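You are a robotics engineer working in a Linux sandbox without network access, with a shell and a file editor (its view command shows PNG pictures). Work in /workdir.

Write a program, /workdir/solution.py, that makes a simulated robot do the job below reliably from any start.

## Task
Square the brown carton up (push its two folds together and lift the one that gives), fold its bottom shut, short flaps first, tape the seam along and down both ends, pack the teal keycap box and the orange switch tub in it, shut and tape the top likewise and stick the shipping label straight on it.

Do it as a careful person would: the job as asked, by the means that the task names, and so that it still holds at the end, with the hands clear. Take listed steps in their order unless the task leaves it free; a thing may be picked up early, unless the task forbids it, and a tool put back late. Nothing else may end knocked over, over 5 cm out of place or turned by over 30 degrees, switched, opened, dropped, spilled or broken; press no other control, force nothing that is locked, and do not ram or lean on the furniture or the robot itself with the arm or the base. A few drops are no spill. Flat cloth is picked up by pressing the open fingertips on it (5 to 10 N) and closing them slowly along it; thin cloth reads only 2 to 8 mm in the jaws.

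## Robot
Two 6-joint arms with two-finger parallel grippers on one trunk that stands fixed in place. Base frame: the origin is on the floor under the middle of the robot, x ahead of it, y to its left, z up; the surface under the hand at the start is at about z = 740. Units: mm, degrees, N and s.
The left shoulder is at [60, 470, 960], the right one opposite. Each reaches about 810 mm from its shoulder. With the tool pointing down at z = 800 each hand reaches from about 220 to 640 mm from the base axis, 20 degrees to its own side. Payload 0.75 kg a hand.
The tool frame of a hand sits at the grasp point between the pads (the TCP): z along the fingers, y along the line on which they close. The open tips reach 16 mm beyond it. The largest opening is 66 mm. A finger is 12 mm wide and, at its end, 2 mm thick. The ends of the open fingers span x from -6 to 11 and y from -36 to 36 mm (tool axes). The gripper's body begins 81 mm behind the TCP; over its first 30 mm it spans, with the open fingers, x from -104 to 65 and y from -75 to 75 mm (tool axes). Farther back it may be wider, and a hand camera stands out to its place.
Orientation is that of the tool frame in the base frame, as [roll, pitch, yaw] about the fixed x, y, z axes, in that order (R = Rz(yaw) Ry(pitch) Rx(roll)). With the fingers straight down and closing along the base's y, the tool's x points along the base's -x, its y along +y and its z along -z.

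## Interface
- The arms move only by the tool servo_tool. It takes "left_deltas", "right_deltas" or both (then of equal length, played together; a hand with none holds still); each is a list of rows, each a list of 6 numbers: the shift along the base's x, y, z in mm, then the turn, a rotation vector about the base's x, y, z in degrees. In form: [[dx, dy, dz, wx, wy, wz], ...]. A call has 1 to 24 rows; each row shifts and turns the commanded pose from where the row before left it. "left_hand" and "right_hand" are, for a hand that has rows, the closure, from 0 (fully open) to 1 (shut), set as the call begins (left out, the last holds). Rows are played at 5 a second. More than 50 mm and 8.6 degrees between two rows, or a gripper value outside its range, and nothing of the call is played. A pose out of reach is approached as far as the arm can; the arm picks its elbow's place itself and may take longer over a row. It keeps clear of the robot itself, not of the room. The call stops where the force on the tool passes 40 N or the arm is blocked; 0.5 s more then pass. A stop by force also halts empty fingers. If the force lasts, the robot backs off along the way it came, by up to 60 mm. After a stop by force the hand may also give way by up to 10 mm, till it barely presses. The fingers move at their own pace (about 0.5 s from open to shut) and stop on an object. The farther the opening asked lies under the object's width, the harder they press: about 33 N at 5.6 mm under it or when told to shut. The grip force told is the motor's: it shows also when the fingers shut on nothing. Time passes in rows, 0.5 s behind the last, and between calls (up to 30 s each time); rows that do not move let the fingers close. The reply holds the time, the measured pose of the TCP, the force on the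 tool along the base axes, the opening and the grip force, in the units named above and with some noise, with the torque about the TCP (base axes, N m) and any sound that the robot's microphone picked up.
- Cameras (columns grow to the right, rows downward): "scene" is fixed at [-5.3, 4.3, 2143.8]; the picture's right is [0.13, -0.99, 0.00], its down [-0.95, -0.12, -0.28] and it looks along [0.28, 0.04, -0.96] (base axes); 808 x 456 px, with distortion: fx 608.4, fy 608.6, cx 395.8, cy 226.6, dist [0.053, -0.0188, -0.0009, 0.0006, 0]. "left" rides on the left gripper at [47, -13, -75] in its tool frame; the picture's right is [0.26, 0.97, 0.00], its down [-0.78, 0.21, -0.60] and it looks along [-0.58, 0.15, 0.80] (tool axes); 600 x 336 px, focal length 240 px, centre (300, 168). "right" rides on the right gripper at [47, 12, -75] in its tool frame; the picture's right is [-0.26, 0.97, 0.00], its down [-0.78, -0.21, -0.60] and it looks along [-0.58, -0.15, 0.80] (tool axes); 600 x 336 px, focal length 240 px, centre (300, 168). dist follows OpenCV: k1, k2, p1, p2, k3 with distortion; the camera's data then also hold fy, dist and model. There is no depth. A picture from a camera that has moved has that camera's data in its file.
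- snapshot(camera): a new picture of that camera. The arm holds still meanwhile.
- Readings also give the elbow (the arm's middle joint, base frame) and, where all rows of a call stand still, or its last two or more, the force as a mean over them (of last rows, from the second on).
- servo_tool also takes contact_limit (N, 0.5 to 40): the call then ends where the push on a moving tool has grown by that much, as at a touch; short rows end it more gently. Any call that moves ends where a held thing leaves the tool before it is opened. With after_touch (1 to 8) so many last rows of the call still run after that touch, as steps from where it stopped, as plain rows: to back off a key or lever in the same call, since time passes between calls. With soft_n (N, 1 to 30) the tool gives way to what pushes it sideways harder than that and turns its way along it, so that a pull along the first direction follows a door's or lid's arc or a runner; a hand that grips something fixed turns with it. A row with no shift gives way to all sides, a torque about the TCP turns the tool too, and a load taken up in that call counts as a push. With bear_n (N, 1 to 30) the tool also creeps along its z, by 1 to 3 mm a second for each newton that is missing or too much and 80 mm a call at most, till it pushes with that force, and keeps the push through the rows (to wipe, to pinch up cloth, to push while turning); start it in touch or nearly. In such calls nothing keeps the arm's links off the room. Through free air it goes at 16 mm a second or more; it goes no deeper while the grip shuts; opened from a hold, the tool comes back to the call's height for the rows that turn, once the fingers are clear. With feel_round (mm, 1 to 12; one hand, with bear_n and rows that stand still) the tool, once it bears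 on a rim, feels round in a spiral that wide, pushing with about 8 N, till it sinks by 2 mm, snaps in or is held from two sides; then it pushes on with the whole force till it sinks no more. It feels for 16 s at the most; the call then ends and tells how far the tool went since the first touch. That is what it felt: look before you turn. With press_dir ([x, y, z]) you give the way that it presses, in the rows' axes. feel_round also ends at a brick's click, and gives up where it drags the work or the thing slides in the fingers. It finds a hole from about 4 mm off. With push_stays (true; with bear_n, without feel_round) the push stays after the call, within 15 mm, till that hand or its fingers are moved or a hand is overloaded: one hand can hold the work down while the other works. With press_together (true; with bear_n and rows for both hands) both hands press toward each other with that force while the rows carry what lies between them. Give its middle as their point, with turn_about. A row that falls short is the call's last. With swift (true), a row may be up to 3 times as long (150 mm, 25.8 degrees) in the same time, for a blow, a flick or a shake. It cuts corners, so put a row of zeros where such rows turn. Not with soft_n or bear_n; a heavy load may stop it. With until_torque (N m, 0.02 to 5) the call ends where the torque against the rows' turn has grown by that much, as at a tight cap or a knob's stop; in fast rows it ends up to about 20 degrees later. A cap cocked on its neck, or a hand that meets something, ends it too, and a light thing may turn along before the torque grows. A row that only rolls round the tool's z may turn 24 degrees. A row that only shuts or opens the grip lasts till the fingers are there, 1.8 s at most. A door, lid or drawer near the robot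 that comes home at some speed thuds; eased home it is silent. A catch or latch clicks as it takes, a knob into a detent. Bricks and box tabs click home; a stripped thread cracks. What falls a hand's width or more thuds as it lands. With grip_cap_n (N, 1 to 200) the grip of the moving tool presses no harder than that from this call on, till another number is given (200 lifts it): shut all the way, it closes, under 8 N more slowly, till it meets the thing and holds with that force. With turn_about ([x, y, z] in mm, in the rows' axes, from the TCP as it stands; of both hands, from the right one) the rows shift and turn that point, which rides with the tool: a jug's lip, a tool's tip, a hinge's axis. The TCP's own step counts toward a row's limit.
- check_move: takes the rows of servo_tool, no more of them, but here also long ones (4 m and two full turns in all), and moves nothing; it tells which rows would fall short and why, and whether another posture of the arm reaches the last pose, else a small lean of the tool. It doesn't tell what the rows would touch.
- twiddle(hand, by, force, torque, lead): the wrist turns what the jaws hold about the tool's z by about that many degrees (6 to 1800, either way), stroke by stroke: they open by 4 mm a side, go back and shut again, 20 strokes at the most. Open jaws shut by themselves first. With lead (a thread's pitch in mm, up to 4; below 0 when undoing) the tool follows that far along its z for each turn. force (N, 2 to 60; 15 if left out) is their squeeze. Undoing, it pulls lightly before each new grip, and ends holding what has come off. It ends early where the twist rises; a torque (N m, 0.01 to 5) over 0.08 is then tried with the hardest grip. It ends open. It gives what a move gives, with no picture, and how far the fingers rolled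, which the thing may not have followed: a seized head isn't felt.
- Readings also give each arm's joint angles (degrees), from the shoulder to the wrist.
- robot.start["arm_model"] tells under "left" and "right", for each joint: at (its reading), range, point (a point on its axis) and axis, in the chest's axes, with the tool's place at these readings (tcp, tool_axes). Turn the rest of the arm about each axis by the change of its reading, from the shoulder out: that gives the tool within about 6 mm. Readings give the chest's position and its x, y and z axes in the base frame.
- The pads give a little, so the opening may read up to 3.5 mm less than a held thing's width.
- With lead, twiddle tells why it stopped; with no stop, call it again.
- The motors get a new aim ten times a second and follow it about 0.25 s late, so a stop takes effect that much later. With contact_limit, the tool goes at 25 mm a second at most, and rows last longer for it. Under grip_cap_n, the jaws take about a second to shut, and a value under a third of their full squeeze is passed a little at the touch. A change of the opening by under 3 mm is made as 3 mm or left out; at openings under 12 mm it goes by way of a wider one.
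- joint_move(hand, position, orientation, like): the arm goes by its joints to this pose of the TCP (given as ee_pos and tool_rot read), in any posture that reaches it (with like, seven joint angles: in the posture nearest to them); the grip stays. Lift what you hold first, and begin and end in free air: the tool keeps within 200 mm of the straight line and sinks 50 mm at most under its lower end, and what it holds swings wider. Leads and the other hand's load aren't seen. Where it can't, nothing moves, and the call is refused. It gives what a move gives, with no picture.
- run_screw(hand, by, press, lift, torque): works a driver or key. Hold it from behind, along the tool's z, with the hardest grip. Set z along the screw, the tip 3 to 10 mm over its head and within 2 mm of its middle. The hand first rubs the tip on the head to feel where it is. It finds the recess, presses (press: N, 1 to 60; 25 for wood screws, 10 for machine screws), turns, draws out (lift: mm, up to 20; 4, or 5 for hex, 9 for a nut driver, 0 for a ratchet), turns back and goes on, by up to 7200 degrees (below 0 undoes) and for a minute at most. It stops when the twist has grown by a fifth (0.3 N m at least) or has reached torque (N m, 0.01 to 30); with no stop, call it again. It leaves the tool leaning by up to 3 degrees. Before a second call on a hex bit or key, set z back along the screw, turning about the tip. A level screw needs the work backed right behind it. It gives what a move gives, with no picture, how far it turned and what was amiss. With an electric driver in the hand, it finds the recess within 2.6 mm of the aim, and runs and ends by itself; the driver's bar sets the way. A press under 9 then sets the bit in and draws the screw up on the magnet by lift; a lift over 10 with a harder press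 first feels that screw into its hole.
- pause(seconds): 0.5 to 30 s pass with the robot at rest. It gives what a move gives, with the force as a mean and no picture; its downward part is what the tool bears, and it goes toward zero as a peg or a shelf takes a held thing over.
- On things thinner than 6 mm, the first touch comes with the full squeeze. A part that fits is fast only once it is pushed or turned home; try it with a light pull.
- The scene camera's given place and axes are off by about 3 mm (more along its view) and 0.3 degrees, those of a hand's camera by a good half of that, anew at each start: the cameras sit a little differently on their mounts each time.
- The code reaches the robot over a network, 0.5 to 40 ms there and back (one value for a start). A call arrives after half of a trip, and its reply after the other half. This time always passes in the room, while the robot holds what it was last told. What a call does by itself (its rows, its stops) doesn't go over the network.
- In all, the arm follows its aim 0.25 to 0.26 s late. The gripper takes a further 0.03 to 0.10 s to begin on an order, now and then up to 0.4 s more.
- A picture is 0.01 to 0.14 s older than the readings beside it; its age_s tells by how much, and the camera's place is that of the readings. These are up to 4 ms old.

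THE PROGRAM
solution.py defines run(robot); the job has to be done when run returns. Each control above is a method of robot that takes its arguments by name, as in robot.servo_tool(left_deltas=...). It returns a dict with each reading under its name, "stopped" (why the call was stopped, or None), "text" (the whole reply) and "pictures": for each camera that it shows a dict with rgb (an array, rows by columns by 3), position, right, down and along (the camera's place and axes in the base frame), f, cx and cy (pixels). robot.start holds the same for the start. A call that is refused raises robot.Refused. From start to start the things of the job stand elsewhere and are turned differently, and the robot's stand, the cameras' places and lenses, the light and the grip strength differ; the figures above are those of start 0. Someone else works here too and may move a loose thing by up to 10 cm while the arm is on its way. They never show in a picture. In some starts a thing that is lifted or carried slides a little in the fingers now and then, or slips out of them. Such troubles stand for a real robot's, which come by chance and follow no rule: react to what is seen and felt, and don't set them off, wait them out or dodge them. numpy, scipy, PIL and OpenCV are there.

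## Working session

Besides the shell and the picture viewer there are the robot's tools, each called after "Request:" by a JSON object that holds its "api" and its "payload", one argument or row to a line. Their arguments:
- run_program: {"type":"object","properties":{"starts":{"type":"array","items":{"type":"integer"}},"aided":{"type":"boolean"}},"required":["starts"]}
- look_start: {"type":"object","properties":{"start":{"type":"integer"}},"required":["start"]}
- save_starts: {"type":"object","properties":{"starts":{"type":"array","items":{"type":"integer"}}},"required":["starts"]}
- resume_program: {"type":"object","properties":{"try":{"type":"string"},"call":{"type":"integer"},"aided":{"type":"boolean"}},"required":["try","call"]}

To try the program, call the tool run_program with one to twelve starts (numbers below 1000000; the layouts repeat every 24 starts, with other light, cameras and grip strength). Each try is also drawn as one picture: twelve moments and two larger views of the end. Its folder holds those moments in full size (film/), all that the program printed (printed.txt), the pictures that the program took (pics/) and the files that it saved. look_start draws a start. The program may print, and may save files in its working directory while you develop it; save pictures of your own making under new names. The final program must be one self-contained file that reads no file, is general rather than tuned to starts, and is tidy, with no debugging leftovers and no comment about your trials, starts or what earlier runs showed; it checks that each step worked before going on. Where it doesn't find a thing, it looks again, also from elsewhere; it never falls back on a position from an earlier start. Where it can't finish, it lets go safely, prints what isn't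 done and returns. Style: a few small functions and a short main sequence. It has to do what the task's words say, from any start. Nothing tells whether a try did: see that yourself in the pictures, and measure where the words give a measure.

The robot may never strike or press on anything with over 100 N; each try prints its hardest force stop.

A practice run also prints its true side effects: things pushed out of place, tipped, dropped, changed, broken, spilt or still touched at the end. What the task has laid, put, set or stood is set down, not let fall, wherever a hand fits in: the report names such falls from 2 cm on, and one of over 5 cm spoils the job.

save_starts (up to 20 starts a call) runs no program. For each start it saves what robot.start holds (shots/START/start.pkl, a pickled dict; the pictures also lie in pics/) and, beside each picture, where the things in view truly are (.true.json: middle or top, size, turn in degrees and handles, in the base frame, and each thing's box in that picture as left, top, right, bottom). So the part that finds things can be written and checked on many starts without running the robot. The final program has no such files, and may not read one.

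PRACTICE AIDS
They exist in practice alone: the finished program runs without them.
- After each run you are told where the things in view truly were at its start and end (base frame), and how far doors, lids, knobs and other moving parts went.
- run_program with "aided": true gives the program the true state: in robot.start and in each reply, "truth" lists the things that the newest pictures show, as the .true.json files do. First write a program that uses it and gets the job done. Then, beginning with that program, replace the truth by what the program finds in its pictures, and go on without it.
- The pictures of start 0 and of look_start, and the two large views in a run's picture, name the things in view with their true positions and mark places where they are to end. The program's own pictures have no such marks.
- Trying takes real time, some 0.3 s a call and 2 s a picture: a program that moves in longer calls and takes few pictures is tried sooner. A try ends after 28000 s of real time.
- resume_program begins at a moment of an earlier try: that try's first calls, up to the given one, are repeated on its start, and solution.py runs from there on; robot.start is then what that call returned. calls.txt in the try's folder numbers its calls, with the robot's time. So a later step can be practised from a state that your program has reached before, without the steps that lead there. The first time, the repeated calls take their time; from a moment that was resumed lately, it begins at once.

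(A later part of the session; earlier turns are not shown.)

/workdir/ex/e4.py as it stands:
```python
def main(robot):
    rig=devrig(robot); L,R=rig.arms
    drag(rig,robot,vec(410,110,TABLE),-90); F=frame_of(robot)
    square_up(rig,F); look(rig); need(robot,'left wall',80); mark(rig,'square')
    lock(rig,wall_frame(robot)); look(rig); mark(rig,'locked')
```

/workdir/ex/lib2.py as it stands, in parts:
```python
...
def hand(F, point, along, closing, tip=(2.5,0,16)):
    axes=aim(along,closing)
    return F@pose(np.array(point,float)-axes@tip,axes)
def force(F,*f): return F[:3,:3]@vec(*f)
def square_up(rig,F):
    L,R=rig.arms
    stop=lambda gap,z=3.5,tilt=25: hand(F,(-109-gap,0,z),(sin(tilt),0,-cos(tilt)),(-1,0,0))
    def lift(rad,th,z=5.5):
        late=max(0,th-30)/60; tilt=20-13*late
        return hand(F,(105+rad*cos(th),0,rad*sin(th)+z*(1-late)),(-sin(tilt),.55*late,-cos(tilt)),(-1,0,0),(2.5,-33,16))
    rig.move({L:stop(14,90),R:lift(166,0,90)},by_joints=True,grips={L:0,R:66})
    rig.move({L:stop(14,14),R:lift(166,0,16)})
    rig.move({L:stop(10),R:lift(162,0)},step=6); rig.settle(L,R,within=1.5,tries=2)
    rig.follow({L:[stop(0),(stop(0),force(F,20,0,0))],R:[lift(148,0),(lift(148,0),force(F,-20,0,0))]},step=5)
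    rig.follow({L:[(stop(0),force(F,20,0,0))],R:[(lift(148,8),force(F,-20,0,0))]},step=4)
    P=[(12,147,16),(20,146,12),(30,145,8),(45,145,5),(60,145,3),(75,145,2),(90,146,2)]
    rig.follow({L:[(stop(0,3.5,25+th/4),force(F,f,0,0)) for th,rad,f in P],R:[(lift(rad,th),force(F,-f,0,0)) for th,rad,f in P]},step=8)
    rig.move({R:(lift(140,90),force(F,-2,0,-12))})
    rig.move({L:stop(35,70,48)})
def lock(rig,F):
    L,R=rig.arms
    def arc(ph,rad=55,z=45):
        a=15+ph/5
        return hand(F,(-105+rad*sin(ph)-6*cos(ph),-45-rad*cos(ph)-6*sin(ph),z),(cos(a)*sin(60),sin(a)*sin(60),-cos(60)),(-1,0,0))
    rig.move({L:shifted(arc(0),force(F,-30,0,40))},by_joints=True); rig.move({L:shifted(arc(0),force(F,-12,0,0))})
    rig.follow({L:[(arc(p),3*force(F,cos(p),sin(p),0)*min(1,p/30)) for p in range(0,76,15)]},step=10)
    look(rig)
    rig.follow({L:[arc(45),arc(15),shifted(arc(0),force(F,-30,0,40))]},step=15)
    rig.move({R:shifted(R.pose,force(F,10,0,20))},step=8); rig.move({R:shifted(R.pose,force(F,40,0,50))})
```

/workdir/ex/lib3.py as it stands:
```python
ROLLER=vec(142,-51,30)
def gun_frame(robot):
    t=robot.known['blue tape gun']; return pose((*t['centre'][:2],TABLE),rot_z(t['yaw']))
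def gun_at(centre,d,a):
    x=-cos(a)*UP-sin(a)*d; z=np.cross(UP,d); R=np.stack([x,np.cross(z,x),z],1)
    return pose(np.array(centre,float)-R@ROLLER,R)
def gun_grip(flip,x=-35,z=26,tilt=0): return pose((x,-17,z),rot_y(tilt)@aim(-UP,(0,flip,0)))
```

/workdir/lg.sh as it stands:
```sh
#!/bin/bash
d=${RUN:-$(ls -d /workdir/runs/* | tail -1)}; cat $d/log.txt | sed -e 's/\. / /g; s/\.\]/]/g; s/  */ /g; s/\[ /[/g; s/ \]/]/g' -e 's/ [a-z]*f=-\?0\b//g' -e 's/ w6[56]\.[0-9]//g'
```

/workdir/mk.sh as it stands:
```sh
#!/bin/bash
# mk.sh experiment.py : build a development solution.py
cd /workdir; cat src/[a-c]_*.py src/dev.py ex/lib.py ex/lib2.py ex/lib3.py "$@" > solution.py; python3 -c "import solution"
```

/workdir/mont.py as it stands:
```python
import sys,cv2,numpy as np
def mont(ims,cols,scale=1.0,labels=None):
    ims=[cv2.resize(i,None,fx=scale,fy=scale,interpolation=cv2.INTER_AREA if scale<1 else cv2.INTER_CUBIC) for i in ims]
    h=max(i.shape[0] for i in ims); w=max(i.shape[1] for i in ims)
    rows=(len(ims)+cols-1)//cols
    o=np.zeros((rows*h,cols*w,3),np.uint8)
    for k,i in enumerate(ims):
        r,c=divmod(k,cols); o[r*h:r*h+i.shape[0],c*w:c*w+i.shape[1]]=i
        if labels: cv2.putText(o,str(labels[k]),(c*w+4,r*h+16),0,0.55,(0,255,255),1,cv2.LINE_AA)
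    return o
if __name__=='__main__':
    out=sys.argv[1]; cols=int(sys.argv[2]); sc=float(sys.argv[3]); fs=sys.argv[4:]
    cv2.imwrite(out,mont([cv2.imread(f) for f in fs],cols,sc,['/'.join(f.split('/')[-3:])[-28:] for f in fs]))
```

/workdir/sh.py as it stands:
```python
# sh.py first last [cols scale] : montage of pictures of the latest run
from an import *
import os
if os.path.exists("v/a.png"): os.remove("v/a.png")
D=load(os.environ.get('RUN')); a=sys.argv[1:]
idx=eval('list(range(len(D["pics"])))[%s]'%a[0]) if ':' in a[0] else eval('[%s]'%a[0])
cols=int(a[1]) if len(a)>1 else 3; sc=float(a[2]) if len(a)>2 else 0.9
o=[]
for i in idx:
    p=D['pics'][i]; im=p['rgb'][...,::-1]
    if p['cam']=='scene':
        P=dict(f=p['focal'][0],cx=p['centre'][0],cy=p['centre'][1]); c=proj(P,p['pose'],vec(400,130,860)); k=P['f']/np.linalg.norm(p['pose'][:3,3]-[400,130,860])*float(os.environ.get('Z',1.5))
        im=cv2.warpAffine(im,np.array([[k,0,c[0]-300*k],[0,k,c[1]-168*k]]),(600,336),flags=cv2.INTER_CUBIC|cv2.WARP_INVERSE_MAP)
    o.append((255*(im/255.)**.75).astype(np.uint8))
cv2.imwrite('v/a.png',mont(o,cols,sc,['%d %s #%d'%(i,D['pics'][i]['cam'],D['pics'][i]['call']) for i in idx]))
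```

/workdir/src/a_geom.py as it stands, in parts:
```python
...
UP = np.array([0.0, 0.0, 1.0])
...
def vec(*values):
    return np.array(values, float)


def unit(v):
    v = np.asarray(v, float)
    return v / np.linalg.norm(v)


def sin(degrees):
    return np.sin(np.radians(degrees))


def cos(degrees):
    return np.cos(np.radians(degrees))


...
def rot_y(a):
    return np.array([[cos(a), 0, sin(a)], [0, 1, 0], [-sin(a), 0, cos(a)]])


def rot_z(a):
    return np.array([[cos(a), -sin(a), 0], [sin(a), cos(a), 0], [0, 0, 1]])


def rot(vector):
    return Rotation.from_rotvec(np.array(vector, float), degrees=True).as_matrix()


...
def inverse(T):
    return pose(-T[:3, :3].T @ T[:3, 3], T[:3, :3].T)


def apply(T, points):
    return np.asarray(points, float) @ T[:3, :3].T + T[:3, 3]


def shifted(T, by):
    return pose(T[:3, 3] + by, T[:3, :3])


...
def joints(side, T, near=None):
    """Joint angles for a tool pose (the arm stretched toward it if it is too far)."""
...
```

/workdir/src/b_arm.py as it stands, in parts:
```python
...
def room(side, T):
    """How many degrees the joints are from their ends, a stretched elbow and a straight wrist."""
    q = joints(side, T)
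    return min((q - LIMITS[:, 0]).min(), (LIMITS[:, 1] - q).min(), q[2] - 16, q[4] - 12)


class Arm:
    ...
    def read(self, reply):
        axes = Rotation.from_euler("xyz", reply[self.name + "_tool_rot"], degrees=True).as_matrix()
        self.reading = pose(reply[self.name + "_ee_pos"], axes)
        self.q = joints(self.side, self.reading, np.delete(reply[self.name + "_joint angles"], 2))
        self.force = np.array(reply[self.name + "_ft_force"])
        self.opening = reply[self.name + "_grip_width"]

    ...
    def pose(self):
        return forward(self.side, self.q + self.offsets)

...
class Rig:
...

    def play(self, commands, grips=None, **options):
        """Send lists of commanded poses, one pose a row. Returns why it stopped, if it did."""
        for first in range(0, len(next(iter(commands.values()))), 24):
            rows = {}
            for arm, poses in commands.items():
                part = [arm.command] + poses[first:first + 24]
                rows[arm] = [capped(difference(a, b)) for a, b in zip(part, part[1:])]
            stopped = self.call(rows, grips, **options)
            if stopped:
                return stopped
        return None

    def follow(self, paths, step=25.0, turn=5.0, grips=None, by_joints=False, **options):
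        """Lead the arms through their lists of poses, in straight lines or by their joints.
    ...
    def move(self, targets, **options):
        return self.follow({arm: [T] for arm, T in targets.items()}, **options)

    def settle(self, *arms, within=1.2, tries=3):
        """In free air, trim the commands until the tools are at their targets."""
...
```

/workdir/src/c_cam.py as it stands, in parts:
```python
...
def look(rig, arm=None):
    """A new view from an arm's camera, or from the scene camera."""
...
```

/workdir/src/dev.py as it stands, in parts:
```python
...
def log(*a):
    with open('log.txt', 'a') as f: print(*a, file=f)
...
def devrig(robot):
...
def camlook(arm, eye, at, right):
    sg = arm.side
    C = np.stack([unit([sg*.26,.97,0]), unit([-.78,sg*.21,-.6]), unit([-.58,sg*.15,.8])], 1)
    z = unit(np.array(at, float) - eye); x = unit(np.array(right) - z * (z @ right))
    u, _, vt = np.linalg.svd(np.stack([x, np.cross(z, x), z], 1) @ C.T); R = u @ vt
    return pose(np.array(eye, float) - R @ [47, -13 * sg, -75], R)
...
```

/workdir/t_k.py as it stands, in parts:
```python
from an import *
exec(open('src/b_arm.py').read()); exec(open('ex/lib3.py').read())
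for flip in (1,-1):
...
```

View /workdir/v/a.png

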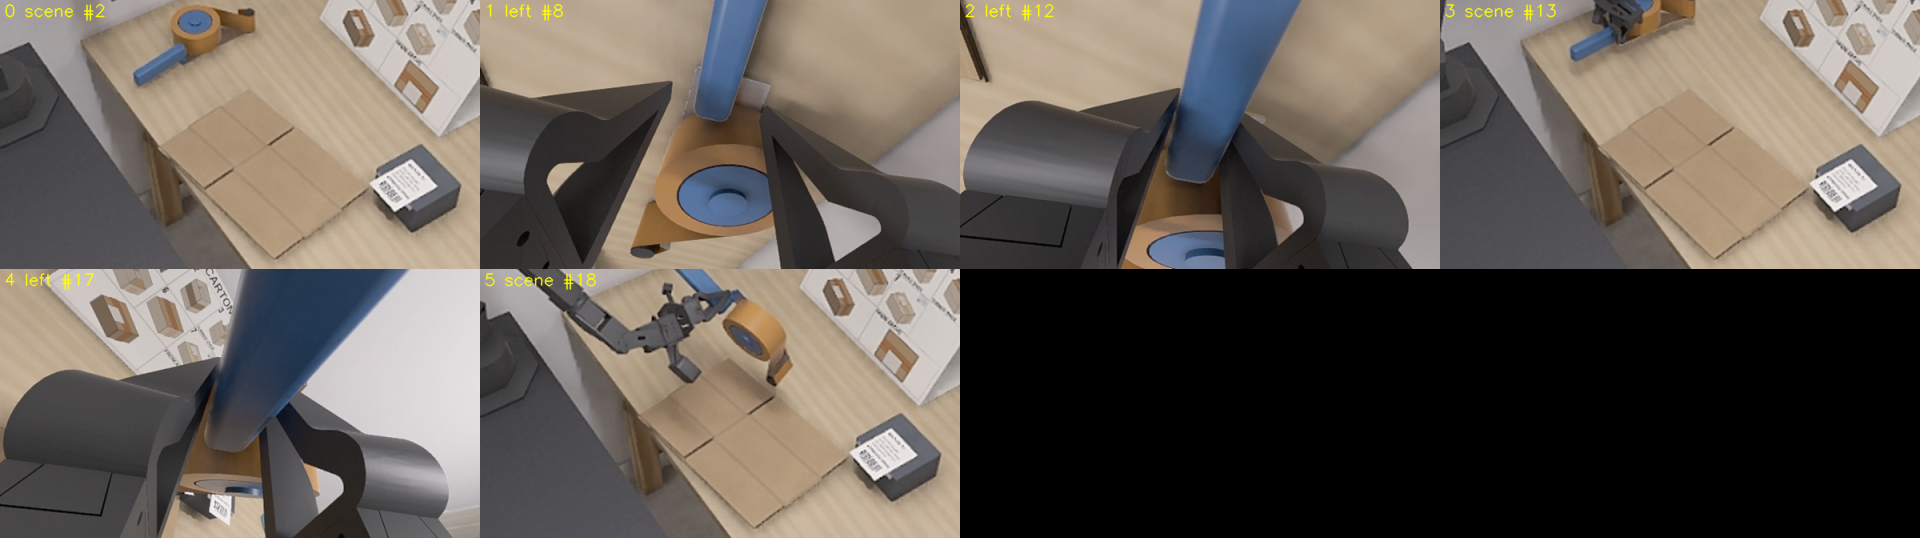

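```bash
cd /workdir && cat >> ex/lib3.py <<'E'
def peekpose(arm,eye,at):
    z=unit(np.array(at,float)-eye); x=unit(np.cross(z,UP))
    return max((camlook(arm,np.array(eye,float),at,rot(z*r)@x) for r in range(0,360,15)),key=lambda T:min(room(arm.side,T),25)+.02*T[2,3]-3*T[2,0])
def gunstate(rig):
    t=rig.robot.known['blue tape gun']; log('GUN',*[t[k] for k in ('centre','yaw','tilt','handles')], {n:v for n,v in rig.robot.known.items() if 'tape' in n and 'gun' not in n})
def gun_true(robot):
    t=robot.known['blue tape gun']; return np.array(t['centre']),np.array(t['handles'][0])
def grip_true(rig,H):
    """slip about the closing axis from the truth"""
    c,h=gun_true(rig.robot); T=rig.left.pose
    f=lambda p:(apply(T@inverse(pose((0,0,0),rot_y(p[0])))@inverse(shifted(H,(p[1],0,p[2]))),[(0,0,29),(-93,-17,29)])-[c,h]).ravel()
    r=least_squares(lambda p:np.r_[f(p),p[1]*.3,p[2]*.3],[0,0,0]); log('slip',r.x,r.fun); p=r.x
    return shifted(H,(p[1],0,p[2]))@pose((0,0,0),rot_y(p[0]))
E
cat > ex/g2.py <<'E'
def main(robot):
    rig=devrig(robot); L,R=rig.arms; d=vec(0,1,0); look(rig)
    H=grip_true(rig,gun_grip(1)); L.load=4
    rig.move({R:peekpose(R,(330,-30,900),(450,120,770))},by_joints=True)
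    rig.move({L:gun_at((450,100,775),d,45)@H}); look(rig,R); gunstate(rig)
    rig.move({L:(gun_at((450,100,764),d,45)@H,-4*UP)},step=5); look(rig,R); gunstate(rig)
    rig.move({L:(gun_at((450,200,764),d,45)@H,-4*UP)},step=8); look(rig,R); gunstate(rig)
    rig.move({L:gun_at((450,220,800),d,45)@H},step=8); look(rig,R); look(rig); gunstate(rig); grip_true(rig,gun_grip(1))
E
./mk.sh ex/g2.py
```

```text
(no output)
```

Request:
{"api": "resume_program", "payload": {
  "try": "023_start9",
  "call": 56,
  "aided": true
}}

```text
start 9: the program ran to its end; ended at 98 s after 12 calls; force stops 0; side effects: parcel gun is still touched; picture: runs/024_start9/film.png
truly, at the start (base frame, mm): teal keycap box middle [364.0, -174.0, 756.0], turned 49.0 degrees; brown carton inside top [472.0, 248.0, 818.0], turned -95.0 degrees; orange switch tub middle [513.0, -202.0, 771.0], turned -179.0 degrees; shipping label middle [604.0, -105.0, 815.0], turned -90.0 degrees; brown carton right bottom flap middle [417.0, 72.0, 744.0], turned to -0.0 degrees (shut 90.0, open 0.0); brown carton back bottom flap middle [415.0, 103.0, 751.0], turned to 0.0 degrees (shut 90.0, open 0.0); brown carton front bottom flap middle [428.0, 252.0, 742.0], turned to 0.0 degrees (shut 90.0, open 0.0); brown carton left bottom flap middle [434.0, 282.0, 748.0], turned to 0.0 degrees (shut 90.0, open 0.0); brown carton back wall middle [499.0, 96.0, 751.0], turned to 178.0 degrees (shut 90.0, open 0.0); label feeder middle [637.0, -105.0, 777.0], turned -90.0 degrees; brown carton left wall middle [514.0, 275.0, 748.0], turned to 2.0 degrees (shut 90.0, open 0.0); brown carton back top flap middle [583.0, 89.0, 751.0], turned to 0.0 degrees (shut 90.0, open 0.0); brown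 carton front top flap middle [595.0, 238.0, 742.0], turned to 0.0 degrees (shut 90.0, open 0.0); brown carton left top flap middle [593.0, 269.0, 748.0], turned to 0.0 degrees (shut 90.0, open 0.0)
truly, at the end (base frame, mm): brown carton middle [424.0, 193.0, 742.0], turned -82.0 degrees; teal keycap box middle [447.0, -341.0, 756.0], turned 0.0 degrees; brown carton inside top [385.0, 188.0, 818.0], turned -82.0 degrees; orange switch tub middle [500.0, -419.0, 771.0], turned -179.0 degrees; shipping label middle [604.0, -105.0, 815.0], turned -90.0 degrees; blue tape gun middle [449.0, 289.0, 929.0], turned -90.0 degrees; brown carton back bottom flap middle [361.0, 33.0, 751.0], turned to 0.0 degrees (shut 90.0, open 0.0); brown carton back wall middle [444.0, 44.0, 751.0], turned to 178.0 degrees (shut 90.0, open 0.0); brown carton back top flap middle [527.0, 56.0, 751.0], turned to 0.0 degrees (shut 90.0, open 0.0); brown carton front bottom flap middle [341.0, 182.0, 742.0], turned to 0.1 degrees (shut 90.0, open 0.0); brown carton left bottom flap middle [341.0, 212.0, 748.0], turned to 0.0 degrees (shut 90.0, open 0.0); brown carton left top flap middle [499.0, 234.0, 748.0], turned to 0.0 degrees (shut 90.0, open 0.0); brown carton left wall middle [420.0, 223.0, 748.0], turned to 2.0 degrees (shut 90.0, open 0.0); brown carton front top flap middle [507.0, 204.0, 742.0], turned to 0.0 degrees (shut 90.0, open 0.0); label feeder middle [637.0, -105.0, 777.0], turned -90.0 degrees; carton leaflet middle [875.0, 195.0, 873.0], turned -90.0 degrees
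truly, parts that move: brown carton right bottom flap turns from 90 (shut) to 0 (open) degrees: -0 at the start, -0 to -0 on the way, -0 at the end; brown carton back bottom flap turns from 90 (shut) to 0 (open) degrees: 0 at the start, 0 to 0 on the way, 0 at the end; brown carton front bottom flap turns from 90 (shut) to 0 (open) degrees: 0 at the start, 0 to 0.1 on the way, 0.1 at the end; brown carton left bottom flap turns from 90 (shut) to 0 (open) degrees: 0 at the start, 0 to 0 on the way, 0 at the end; brown carton back wall turns from 90 (shut) to 0 (open) degrees: 178 at the start, 178 to 178 on the way, 178 at the end; brown carton left wall turns from 90 (shut) to 0 (open) degrees: 2 at the start, 2 to 2 on the way, 2 at the end; brown carton back top flap turns from 90 (shut) to 0 (open) degrees: 0 at the start, 0 to 0 on the way, 0 at the end; brown carton front top flap turns from 90 (shut) to 0 (open) degrees: 0 at the start, 0 to 0 on the way, 0 at the end
```

```bash
cd /workdir && ./lg.sh | sed 's/[CI]\[.*//' | cut -c1-230; python3 sh.py 1: 3 1
```

```text
#1 snap 0 scene 
slip [-6.3 -1.2 -1.9] [0.2 -3.5 3.6 0.1 -3.4 3.4 -0.4 -0.6]
#3 t90 n12 r p[374 27 848] e[1 1 3 0 0 0] F[-6 -9 1] | 
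#4 t91 n6 l p[457 203 924] e[1 1 -1 0 0 1] F[1 -2 0] w21.9 | 
#5 snap 1 right 
GUN [451.0, 168.0, 907.0] -90.0 90 [[450.0, 246.0, 961.0]] {}
#6 t92 n3 l p[457 205 915] e[1 3 1 -1 0 1] F[-1 0 2] w21.9 | 
#7 snap 2 right 
GUN [451.0, 169.0, 899.0] -89.0 90 [[450.0, 248.0, 952.0]] {}
#8 t96 n13 l p[456 303 914] e[0 1 0 -1 -1 1] F[4 -4 -5] w21.9 | 
#9 snap 3 right 
GUN [451.0, 267.0, 898.0] -89.0 91 [[449.0, 346.0, 950.0]] {}
#10 t98 n6 l p[455 325 946] e[-1 3 -4 0 0 1] F[5 -5 -11] w21.9 | 
#11 snap 4 right 
#12 snap 5 scene 
GUN [449.0, 289.0, 929.0] -90.0 89 [[449.0, 367.0, 983.0]] {}
slip [-6 -2.2 -2.7] [0.2 -2.7 3.1 0.1 -3.1 3 -0.7 -0.8]
```

View /workdir/v/a.png

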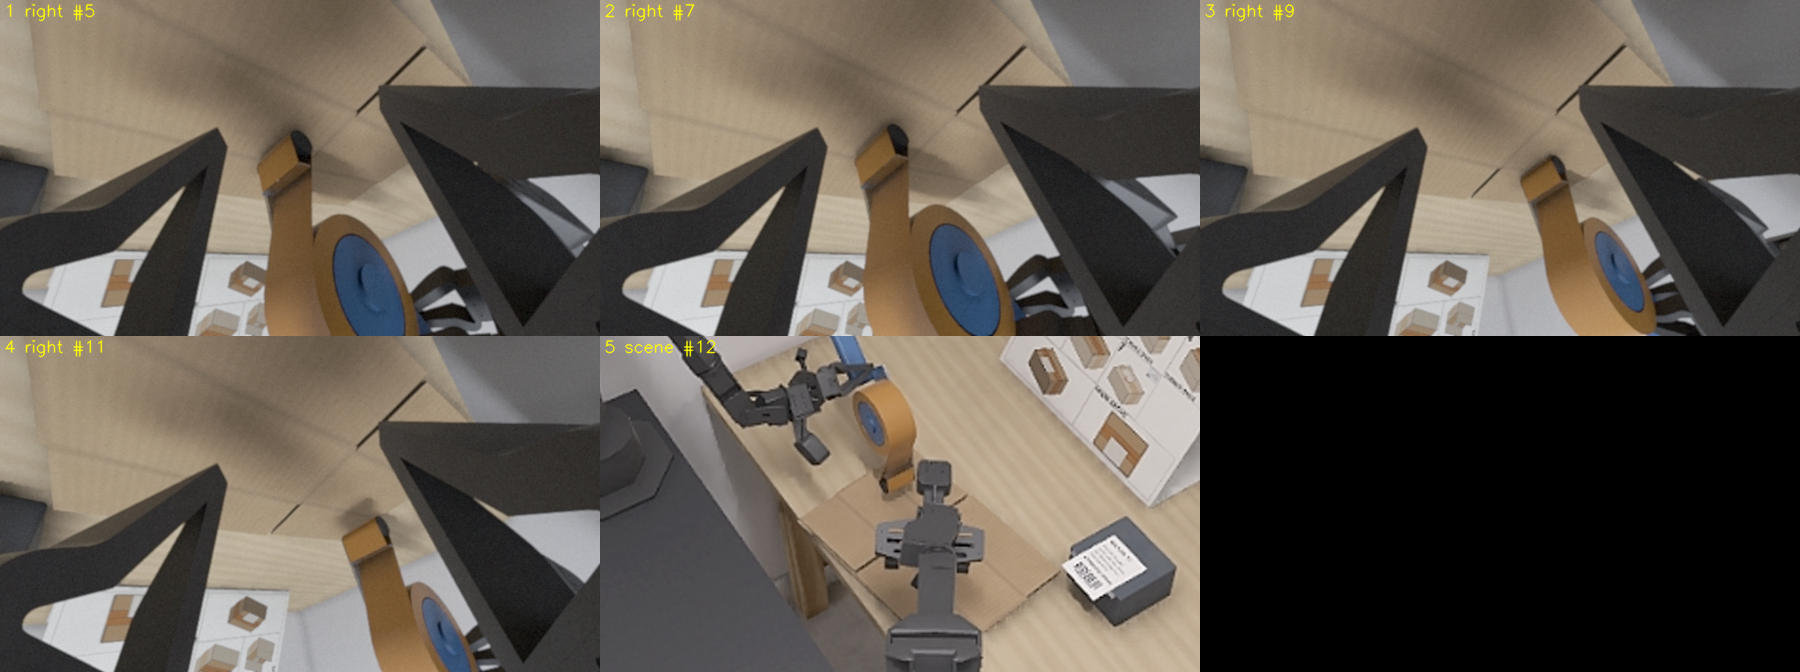

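```bash
cd /workdir && cat > ex/g2.py <<'E'
def main(robot):
    rig=devrig(robot); L,R=rig.arms; d=vec(0,1,0); look(rig)
    H=grip_true(rig,gun_grip(1)); L.load=4; L.push_at=apply(inverse(H),ROLLER)
    rig.move({R:peekpose(R,(330,-30,900),(450,120,770))},by_joints=True)
    rig.move({L:gun_at((450,80,775),d,45)@H}); look(rig,R); gunstate(rig)
    for z in (760,750):
        rig.move({L:(gun_at((450,80,z),d,45)@H,-5*UP)},step=5); gunstate(rig)
    look(rig,R)
    for y in (110,150,200):
        rig.move({L:(gun_at((450,y,750),d,45)@H,-5*UP)},step=8); look(rig,R); gunstate(rig)
    rig.move({L:gun_at((450,220,800),d,45)@H},step=8); look(rig,R); look(rig); gunstate(rig); grip_true(rig,gun_grip(1))
E
./mk.sh ex/g2.py
```

```text
(no output)
```

Request:
{"api": "resume_program", "payload": {
  "try": "023_start9",
  "call": 56,
  "aided": true
}}

```text
start 9: the program ran to its end; ended at 101 s after 17 calls; force stops 0; side effects: parcel gun is still touched; picture: runs/025_start9/film.png
truly, at the start (base frame, mm): teal keycap box middle [364.0, -174.0, 756.0], turned 49.0 degrees; brown carton inside top [472.0, 248.0, 818.0], turned -95.0 degrees; orange switch tub middle [513.0, -202.0, 771.0], turned -179.0 degrees; shipping label middle [604.0, -105.0, 815.0], turned -90.0 degrees; brown carton right bottom flap middle [417.0, 72.0, 744.0], turned to -0.0 degrees (shut 90.0, open 0.0); brown carton back bottom flap middle [415.0, 103.0, 751.0], turned to 0.0 degrees (shut 90.0, open 0.0); brown carton front bottom flap middle [428.0, 252.0, 742.0], turned to 0.0 degrees (shut 90.0, open 0.0); brown carton left bottom flap middle [434.0, 282.0, 748.0], turned to 0.0 degrees (shut 90.0, open 0.0); brown carton back wall middle [499.0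, 96.0, 751.0], turned to 178.0 degrees (shut 90.0, open 0.0); label feeder middle [637.0, -105.0, 777.0], turned -90.0 degrees; brown carton left wall middle [514.0, 275.0, 748.0], turned to 2.0 degrees (shut 90.0, open 0.0); brown carton back top flap middle [583.0, 89.0, 751.0], turned to 0.0 degrees (shut 90.0, open 0.0); brown carton front top flap middle [595.0, 238.0, 742.0], turned to 0.0 degrees (shut 90.0, open 0.0); brown carton left top flap middle [593.0, 269.0, 748.0], turned to 0.0 degrees (shut 90.0, open 0.0)
truly, at the end (base frame, mm): teal keycap box middle [447.0, -341.0, 756.0], turned 0.0 degrees; brown carton inside top [385.0, 188.0, 818.0], turned -82.0 degrees; orange switch tub middle [500.0, -419.0, 771.0], turned -179.0 degrees; shipping label middle [604.0, -105.0, 815.0], turned -90.0 degrees; blue tape gun middle [450.0, 291.0, 929.0], turned -90.0 degrees; brown carton back bottom flap middle [361.0, 33.0, 751.0], turned to 0.0 degrees (shut 90.0, open 0.0); brown carton back wall middle [444.0, 44.0, 751.0], turned to 178.0 degrees (shut 90.0, open 0.0); brown carton back top flap middle [527.0, 56.0, 751.0], turned to 0.0 degrees (shut 90.0, open 0.0); brown carton front bottom flap middle [341.0, 182.0, 742.0], turned to 0.1 degrees (shut 90.0, open 0.0); brown carton left bottom flap middle [341.0, 212.0, 748.0], turned to 0.0 degrees (shut 90.0, open 0.0); brown carton left top flap middle [499.0, 234.0, 748.0], turned to 0.0 degrees (shut 90.0, open 0.0); brown carton left wall middle [420.0, 223.0, 748.0], turned to 2.0 degrees (shut 90.0, open 0.0); brown carton front top flap middle [507.0, 204.0, 742.0], turned to 0.1 degrees (shut 90.0, open 0.0); label feeder middle [637.0, -105.0, 777.0], turned -90.0 degrees; carton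 leaflet middle [875.0, 195.0, 873.0], turned -90.0 degrees
truly, parts that move: brown carton right bottom flap turns from 90 (shut) to 0 (open) degrees: -0 at the start, -0 to -0 on the way, -0 at the end; brown carton back bottom flap turns from 90 (shut) to 0 (open) degrees: 0 at the start, 0 to 0 on the way, 0 at the end; brown carton front bottom flap turns from 90 (shut) to 0 (open) degrees: 0 at the start, 0 to 0.1 on the way, 0.1 at the end; brown carton left bottom flap turns from 90 (shut) to 0 (open) degrees: 0 at the start, 0 to 0 on the way, 0 at the end; brown carton back wall turns from 90 (shut) to 0 (open) degrees: 178 at the start, 178 to 178 on the way, 178 at the end; brown carton left wall turns from 90 (shut) to 0 (open) degrees: 2 at the start, 2 to 2 on the way, 2 at the end; brown carton back top flap turns from 90 (shut) to 0 (open) degrees: 0 at the start, 0 to 0 on the way, 0 at the end; brown carton front top flap turns from 90 (shut) to 0 (open) degrees: 0 at the start, 0 to 0.1 on the way, 0.1 at the end
```

```bash
cd /workdir && ./lg.sh | sed 's/[CI]\[.*//' | grep -v snap | cut -c1-230; python3 sh.py 2: 3 1
```

```text
slip [-6.3 -1.2 -1.9] [0.2 -3.5 3.6 0.1 -3.4 3.4 -0.4 -0.6]
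#3 t90 n12 r p[374 26 849] e[0 1 4 0 0 0] F[-6 -9 1] | 
#4 t91 n6 l p[455 184 923] e[-1 2 -2 1 0 1] F[-3 5 1] w21.9 | 
GUN [449.0, 148.0, 906.0] -90.0 90 [[449.0, 226.0, 961.0]] {}
#6 t93 n4 l p[457 183 915] e[1 1 5 0 -1 1] F[-2 3 5] w21.9 | 
GUN [450.0, 147.0, 899.0] -90.0 90 [[450.0, 226.0, 952.0]] {}
#7 t94 n3 l p[458 181 910] e[2 -1 10 -1 -1 1] F[-4 5 8] w22.0 | 
GUN [451.0, 145.0, 896.0] -91.0 90 [[452.0, 226.0, 946.0]] {}
#9 t95 n4 l p[458 210 909] e[2 -2 9 -1 -2 1] F[3 -5 1] w22.0 | 
GUN [451.0, 174.0, 896.0] -90.0 90 [[451.0, 255.0, 944.0]] {}
#11 t97 n5 l p[458 251 910] e[2 -1 10 -1 -2 0] F[3 -5 1] w22.0 | 
GUN [451.0, 214.0, 896.0] -91.0 90 [[452.0, 296.0, 945.0]] {}
#13 t99 n7 l p[458 302 909] e[2 0 9 -1 -2 0] F[3 -4 1] w22.0 | 
GUN [452.0, 266.0, 895.0] -91.0 90 [[453.0, 347.0, 944.0]] {}
#15 t101 n7 l p[456 325 947] e[0 3 -3 0 0 0] F[3 -3 -12] w21.9 | 
GUN [450.0, 291.0, 929.0] -90.0 90 [[450.0, 369.0, 983.0]] {}
slip [-6 -1.5 -2.6] [0.2 -3.6 3.8 0.1 -4.1 4 -0.4 -0.8]
```

View /workdir/v/a.png

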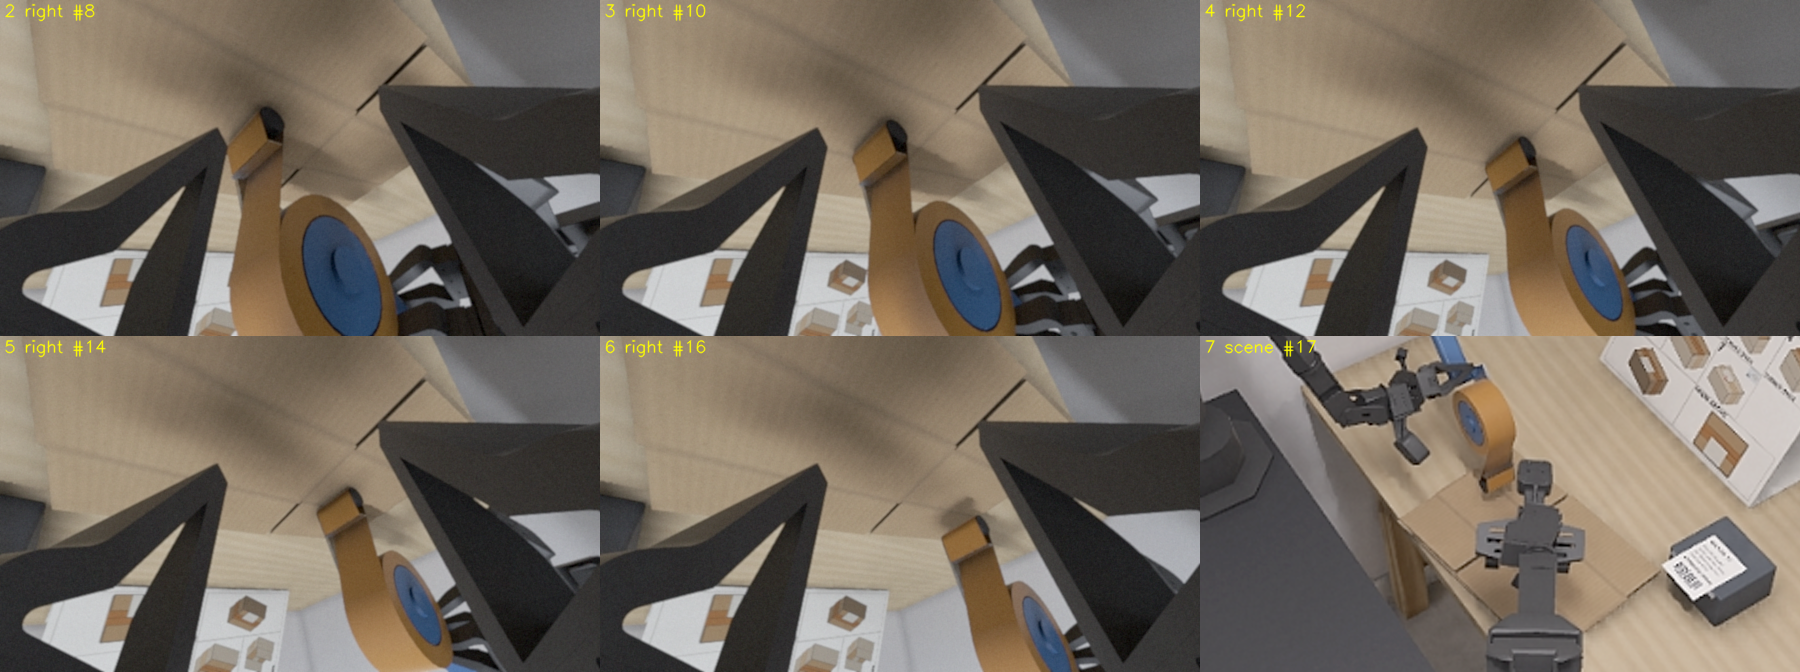

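```bash
cd /workdir && python3 - <<'E'
import re
s=open('src/b_arm.py').read()
s=s.replace('''    def play(self, commands, grips=None, **options):
        """Send lists of commanded poses, one pose a row. Returns why it stopped, if it did."""
        for first in range(0, len(next(iter(commands.values()))), 24):''','''    def play(self, commands, grips=None, batch=24, **options):
        """Send lists of commanded poses, one pose a row. Returns why it stopped, if it did."""
        for first in range(0, len(next(iter(commands.values()))), batch):''').replace("poses[first:first + 24]","poses[first:first + batch]")
open('src/b_arm.py','w').write(s)
s=open('ex/lib2.py').read()
a=s.index('def square_up'); b=s.index('def lock')
s=s[:a]+'''def square_up(rig,F):
    L,R=rig.arms
    stop=lambda gap,z=3.5,tilt=25: hand(F,(-109-gap,0,z),(sin(tilt),0,-cos(tilt)),(-1,0,0))
    def lift(rad,th,z=4.5):
        late=max(0,th-30)/60; tilt=20-13*late
        return hand(F,(105+rad*cos(th),0,rad*sin(th)+z*(1-late)),(-sin(tilt),.55*late,-cos(tilt)),(-1,0,0),(2.5,-33,16))
    rig.move({L:stop(14,90),R:lift(166,0,90)},by_joints=True,grips={L:0,R:66})
    rig.move({L:stop(14,14),R:lift(166,0,16)})
    rig.move({L:stop(10),R:lift(162,0)},step=6); rig.settle(L,R,within=1.5,tries=2)
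    rig.follow({L:[stop(0),(stop(0),force(F,18,0,0))],R:[lift(148,0),(lift(148,0),force(F,-18,0,0))]},step=5)
    rig.follow({L:[(stop(0),force(F,18,0,0))],R:[(lift(148,8),force(F,-18,0,0))]},step=4,batch=1)
    P=[(12,147,16),(20,146,12),(30,145,8),(45,145,5),(60,145,3),(75,145,2),(90,146,2)]
    rig.follow({L:[(stop(0,3.5,25+th/4),force(F,f,0,0)) for th,rad,f in P],R:[(lift(rad,th),force(F,-f,0,0)) for th,rad,f in P]},step=8,batch=6)
    rig.move({R:(lift(140,90),force(F,-2,0,-12))})
    rig.move({L:stop(35,70,48)})
'''+s[b:]
open('ex/lib2.py','w').write(s)
E
sed -i 's/vec(410,110,TABLE)/vec(400,80,TABLE)/' ex/e4.py; ./mk.sh ex/e4.py
```

```text
(no output)
```

Request:
{"api": "resume_program", "payload": {
  "try": "011_start9",
  "call": 37,
  "aided": true
}}

```text
start 9: the program ran to its end; ended at 102 s after 29 calls; force stops 0; side effects: parcel right is still touched; parcel back is still touched; picture: runs/026_start9/film.png
truly, at the start (base frame, mm): teal keycap box middle [364.0, -174.0, 756.0], turned 49.0 degrees; brown carton inside top [472.0, 248.0, 818.0], turned -95.0 degrees; orange switch tub middle [513.0, -202.0, 771.0], turned -179.0 degrees; shipping label middle [604.0, -105.0, 815.0], turned -90.0 degrees; brown carton right bottom flap middle [417.0, 72.0, 744.0], turned to -0.0 degrees (shut 90.0, open 0.0); brown carton back bottom flap middle [415.0, 103.0, 751.0], turned to 0.0 degrees (shut 90.0, open 0.0); brown carton front bottom flap middle [428.0, 252.0, 742.0], turned to 0.0 degrees (shut 90.0, open 0.0); brown carton left bottom flap middle [434.0, 282.0, 748.0], turned to 0.0 degrees (shut 90.0, open 0.0); brown carton back wall middle [499.0, 96.0, 751.0], turned to 178.0 degrees (shut 90.0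, open 0.0); label feeder middle [637.0, -105.0, 777.0], turned -90.0 degrees; brown carton left wall middle [514.0, 275.0, 748.0], turned to 2.0 degrees (shut 90.0, open 0.0); brown carton back top flap middle [583.0, 89.0, 751.0], turned to 0.0 degrees (shut 90.0, open 0.0); brown carton front top flap middle [595.0, 238.0, 742.0], turned to 0.0 degrees (shut 90.0, open 0.0); brown carton left top flap middle [593.0, 269.0, 748.0], turned to 0.0 degrees (shut 90.0, open 0.0)
truly, at the end (base frame, mm): brown carton middle [393.0, 91.0, 742.0], turned -72.0 degrees; teal keycap box middle [447.0, -341.0, 756.0], turned 0.0 degrees; orange switch tub middle [500.0, -419.0, 771.0], turned -179.0 degrees; shipping label middle [604.0, -105.0, 815.0], turned -90.0 degrees; brown carton left bottom flap middle [285.0, 167.0, 819.0], turned to 0.0 degrees (shut 90.0, open 0.0); brown carton back wall middle [394.0, 88.0, 895.0], turned to 91.4 degrees (shut 90.0, open 0.0); brown carton right wall middle [427.0, -12.0, 819.0], turned to 88.6 degrees (shut 90.0, open 0.0); brown carton back bottom flap middle [315.0, 62.0, 895.0], turned to 0.0 degrees (shut 90.0, open 0.0); brown carton left wall middle [361.0, 191.0, 819.0], turned to 88.6 degrees (shut 90.0, open 0.0); brown carton back top flap middle [474.0, 114.0, 895.0], turned to 0.0 degrees (shut 90.0, open 0.0); brown carton right bottom flap middle [351.0, -37.0, 818.0], turned to -0.0 degrees (shut 90.0, open 0.0); brown carton right top flap middle [503.0, 13.0, 818.0], turned to -0.0 degrees (shut 90.0, open 0.0); brown carton front bottom flap middle [314.0, 65.0, 742.0], turned to 0.1 degrees (shut 90.0, open 0.0); brown carton left top flap middle [437.0, 216.0, 819.0], turned to 0.0 degrees (shut 90.0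, open 0.0); brown carton front top flap middle [473.0, 117.0, 742.0], turned to 0.0 degrees (shut 90.0, open 0.0); label feeder middle [637.0, -105.0, 777.0], turned -90.0 degrees
truly, parts that move: brown carton right bottom flap turns from 90 (shut) to 0 (open) degrees: -0 at the start, -0 to -0 on the way, -0 at the end; brown carton back bottom flap turns from 90 (shut) to 0 (open) degrees: 0 at the start, 0 to 0 on the way, 0 at the end; brown carton front bottom flap turns from 90 (shut) to 0 (open) degrees: 0 at the start, 0 to 0.1 on the way, 0.1 at the end; brown carton left bottom flap turns from 90 (shut) to 0 (open) degrees: 0 at the start, 0 to 0 on the way, 0 at the end; brown carton back wall turns from 90 (shut) to 0 (open) degrees: 178 at the start, 90.8 to 178 on the way, 91.4 at the end; brown carton left wall turns from 90 (shut) to 0 (open) degrees: 2 at the start, 2 to 89.2 on the way, 88.6 at the end; brown carton back top flap turns from 90 (shut) to 0 (open) degrees: 0 at the start, 0 to 0 on the way, 0 at the end; brown carton front top flap turns from 90 (shut) to 0 (open) degrees: 0 at the start, 0 to 0 on the way, 0 at the end
```

```bash
cd /workdir && ./lg.sh | tail -n +7 | sed 's/ w0.0//' | cut -c1-200; python3 sh.py : 3 1
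```

```text
#7 t71 n4 l p[402 5 851] e[-1 0 3 0 0 0] F[0 2 -4] | C[393 83 742] y-72 t0 bw=178 lw=2 
#9 t77 n1 l p[355 210 843] e[-2 3 -1 0 0 0] F[6 -5 -2] | r p[474 -147 859] e[2 2 3 0 0 0] F[-8 -5 1] | C[393 83 742] y-72 t0 lw=2 bw=178 
#10 t79 n4 l p[354 214 766] e[-2 6 -2 1 0 1] F[-1 0 3] | r p[475 -146 786] e[2 3 3 0 0 0] F[2 0 3] | C[393 83 742] y-72 t0 bw=178 lw=2 
#11 t80 n3 l p[356 208 758] e[-1 4 0 1 0 1] F[-4 2 4] | r p[474 -145 773] e[3 0 3 0 0 0] F[-2 -1 2] | C[393 83 742] y-72 t0 bw=178 lw=2 
#12 t81 n1 l p[357 204 758] e[-1 0 0 0 0 0] F[-5 3 2] | r p[471 -146 770] e[0 0 -1 0 0 0] F[0 0 2] | C[393 83 742] y-72 t0 bw=178 lw=2 
#13 t83 n9 l p[360 192 758] e[0 -2 0 0 0 0] F[-8 19 7] | r p[466 -130 771] e[0 2 0 -1 -1 1] F[0 -21 4] | C[392 88 742] y-72 t0 bw=178 lw=2 
#14 t84 n1 l p[360 192 758] e[0 -3 0 0 0 -1] F[-8 19 7] | r p[465 -131 772] e[-1 0 -20 -1 -1 1] F[6 -17 -3] | C[391 88 742] y-73 t0 bw=178 lw=2 
#15 t85 n1 l p[360 192 758] e[0 -3 0 0 0 -1] F[-8 20 6] | r p[465 -130 776] e[-2 1 -15 -1 -1 1] F[12 -14 -5] | C[391 88 742] y-73 t0 bw=176 lw=3 
#16 t85 n1 l p[360 192 758] e[0 -3 0 0 0 -1] F[-9 19 6] | r p[465 -130 780] e[-2 1 -12 -1 -1 1] F[11 -14 -5] | C[391 88 742] y-73 t0 bw=174 lw=5 
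#17 t86 n1 l p[360 192 758] e[0 -3 0 0 0 -1] F[-8 20 8] | r p[465 -130 785] e[-1 1 -7 -1 -1 1] F[9 -15 -4] | C[391 88 742] y-73 t0 lw=7 bw=172 
#18 t87 n1 l p[360 192 758] e[0 -3 0 0 0 -1] F[-8 20 6] | r p[465 -130 787] e[-2 1 -4 -1 -1 1] F[8 -17 -3] | C[391 87 742] y-73 t0 lw=8 bw=171 
#19 t88 n1 l p[360 192 758] e[0 -3 0 0 0 -1] F[-8 18 6] | r p[465 -129 792] e[-1 2 1 0 -1 1] F[10 -15 -3] | C[392 87 742] y-73 t0 lw=10 bw=170 
#20 t89 n6 l p[358 194 758] e[-2 -5 3 16 5 0] F[0 6 5] | r p[460 -118 828] e[50 -129 -76 3 31 5] F[3 -11 -3] | C[390 89 742] y-73 t0 lw=24 bw=155 
#21 t91 n6 l p[358 197 755] e[-1 -2 1 13 4 0] F[0 3 2] | r p[451 -97 862] e[41 -108 -42 3 26 4] F[11 1 0] | C[389 90 742] y-73 t0 lw=39 bw=140 
#22 t93 n6 l p[358 198 755] e[-1 -1 0 8 2 0] F[0 3 4] | r p[440 -69 888] e[30 -80 -17 2 16 3] F[7 1 0] | C[390 90 742] y-73 t0 lw=54 bw=125 
#23 t95 n6 l p[359 200 754] e[0 1 -1 4 1 0] F[1 0 2] | r p[423 -26 909] e[13 -37 5 1 6 2] F[-6 -10 0] | C[393 91 743] y-72 t0 lw=73 bw=106 
#24 t96 n5 l p[360 201 753] e[1 2 -1 1 0 0] F[1 0 3] | r p[411 12 914] e[1 1 9 0 -1 1] F[-4 -10 4] | C[393 91 743] y-72 t1 lw=88 bw=91 
#25 t98 n4 r p[413 13 913] e[3 2 15 1 -2 1] F[2 0 16] | C[393 91 743] y-72 t1 lw=89 bw=90 
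#26 t99 n3 l p[349 233 820] e[1 0 0 0 -1 0] F[4 -2 -5] | C[393 91 742] y-72 t0 lw=88 bw=91 
#27 snap 0 scene C[393 91 742] y-72 t0 lw=88 bw=91 rw=88 
#28 t100 n0 C[393 91 742] y-72 t0 lw=88 bw=91 rw=88 
MARK square call 65
#29 t102 n9 l p[251 208 835] e[2 1 1 0 -1 0] F[3 -2 -3] | C[393 91 742] y-72 t0 bw=91 rw=88 lw=88 
FAILED the left arm does not reach [255 189 794]
```

View /workdir/v/a.png

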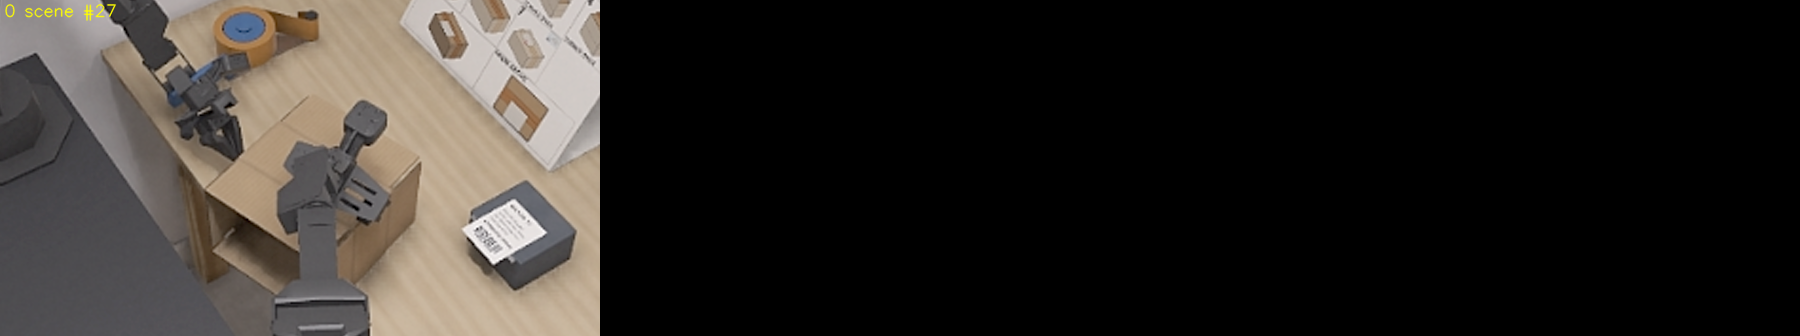

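```bash
cd /workdir && cat > t_k.py <<'E'
from an import *
exec(open('src/b_arm.py').read()); exec(open('ex/lib2.py').read())
for c,yaw in (((393,91),-72),((393,91),-90),((393,91),-110),((310,91),-90),((310,91),-110),((393,0),-90)):
  F=pose((*c,740),rot_z(yaw)); print(c,yaw,end=': ')
  for az,tilt in ((-10,60),(15,60),(40,65),(70,70),(90,70)):
    T=hand(F,(-100,-100,50),(cos(az)*sin(tilt),sin(az)*sin(tilt),-cos(tilt)),(sin(az),-cos(az),0)); print(joints(1,T).round(),end=' ')
  print()
E
python3 t_k.py | sed 's/\. / /g; s/  */ /g; s/\.\]/]/g'
```

```text
(393, 91) -72: [ 35 29 146 131 57 4] [ 56 28 153 179 61 -0] [ 79 33 147 -133 65 -0] [ 89 40 127 -88 70 -14] [ 88 44 111 -67 78 -24] 
(393, 91) -90: [ 19 31 134 91 59 17] [ 28 28 149 132 58 2] [ 50 34 156 -180 75 0] [ 79 38 146 -122 72 3] [ 84 38 132 -93 69 -10] 
(393, 91) -110: [ 13 38 113 61 71 29] [ 12 32 131 87 59 20] [ 18 33 146 128 65 0] [ 46 40 154 -175 83 1] [ 66 38 148 -136 74 5] 
(310, 91) -90: [ 27 28 150 106 59 2] [ 44 30 162 152 70 -7] [ 80 37 162 -153 82 9] [ 101 38 146 -100 71 3] [101 39 132 -76 72 -10] 
(310, 91) -110: [ 17 32 131 69 65 18] [ 17 29 148 100 59 4] [ 28 36 160 142 78 -11] [ 74 44 161 -148 91 14] [ 90 39 151 -113 74 10] 
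(393, 0) -90: [ 35 34 125 102 53 24] [ 46 30 138 146 50 8] [ 64 33 141 -165 60 -2] [ 82 39 128 -113 64 -13] [ 85 44 113 -86 70 -25] 
```

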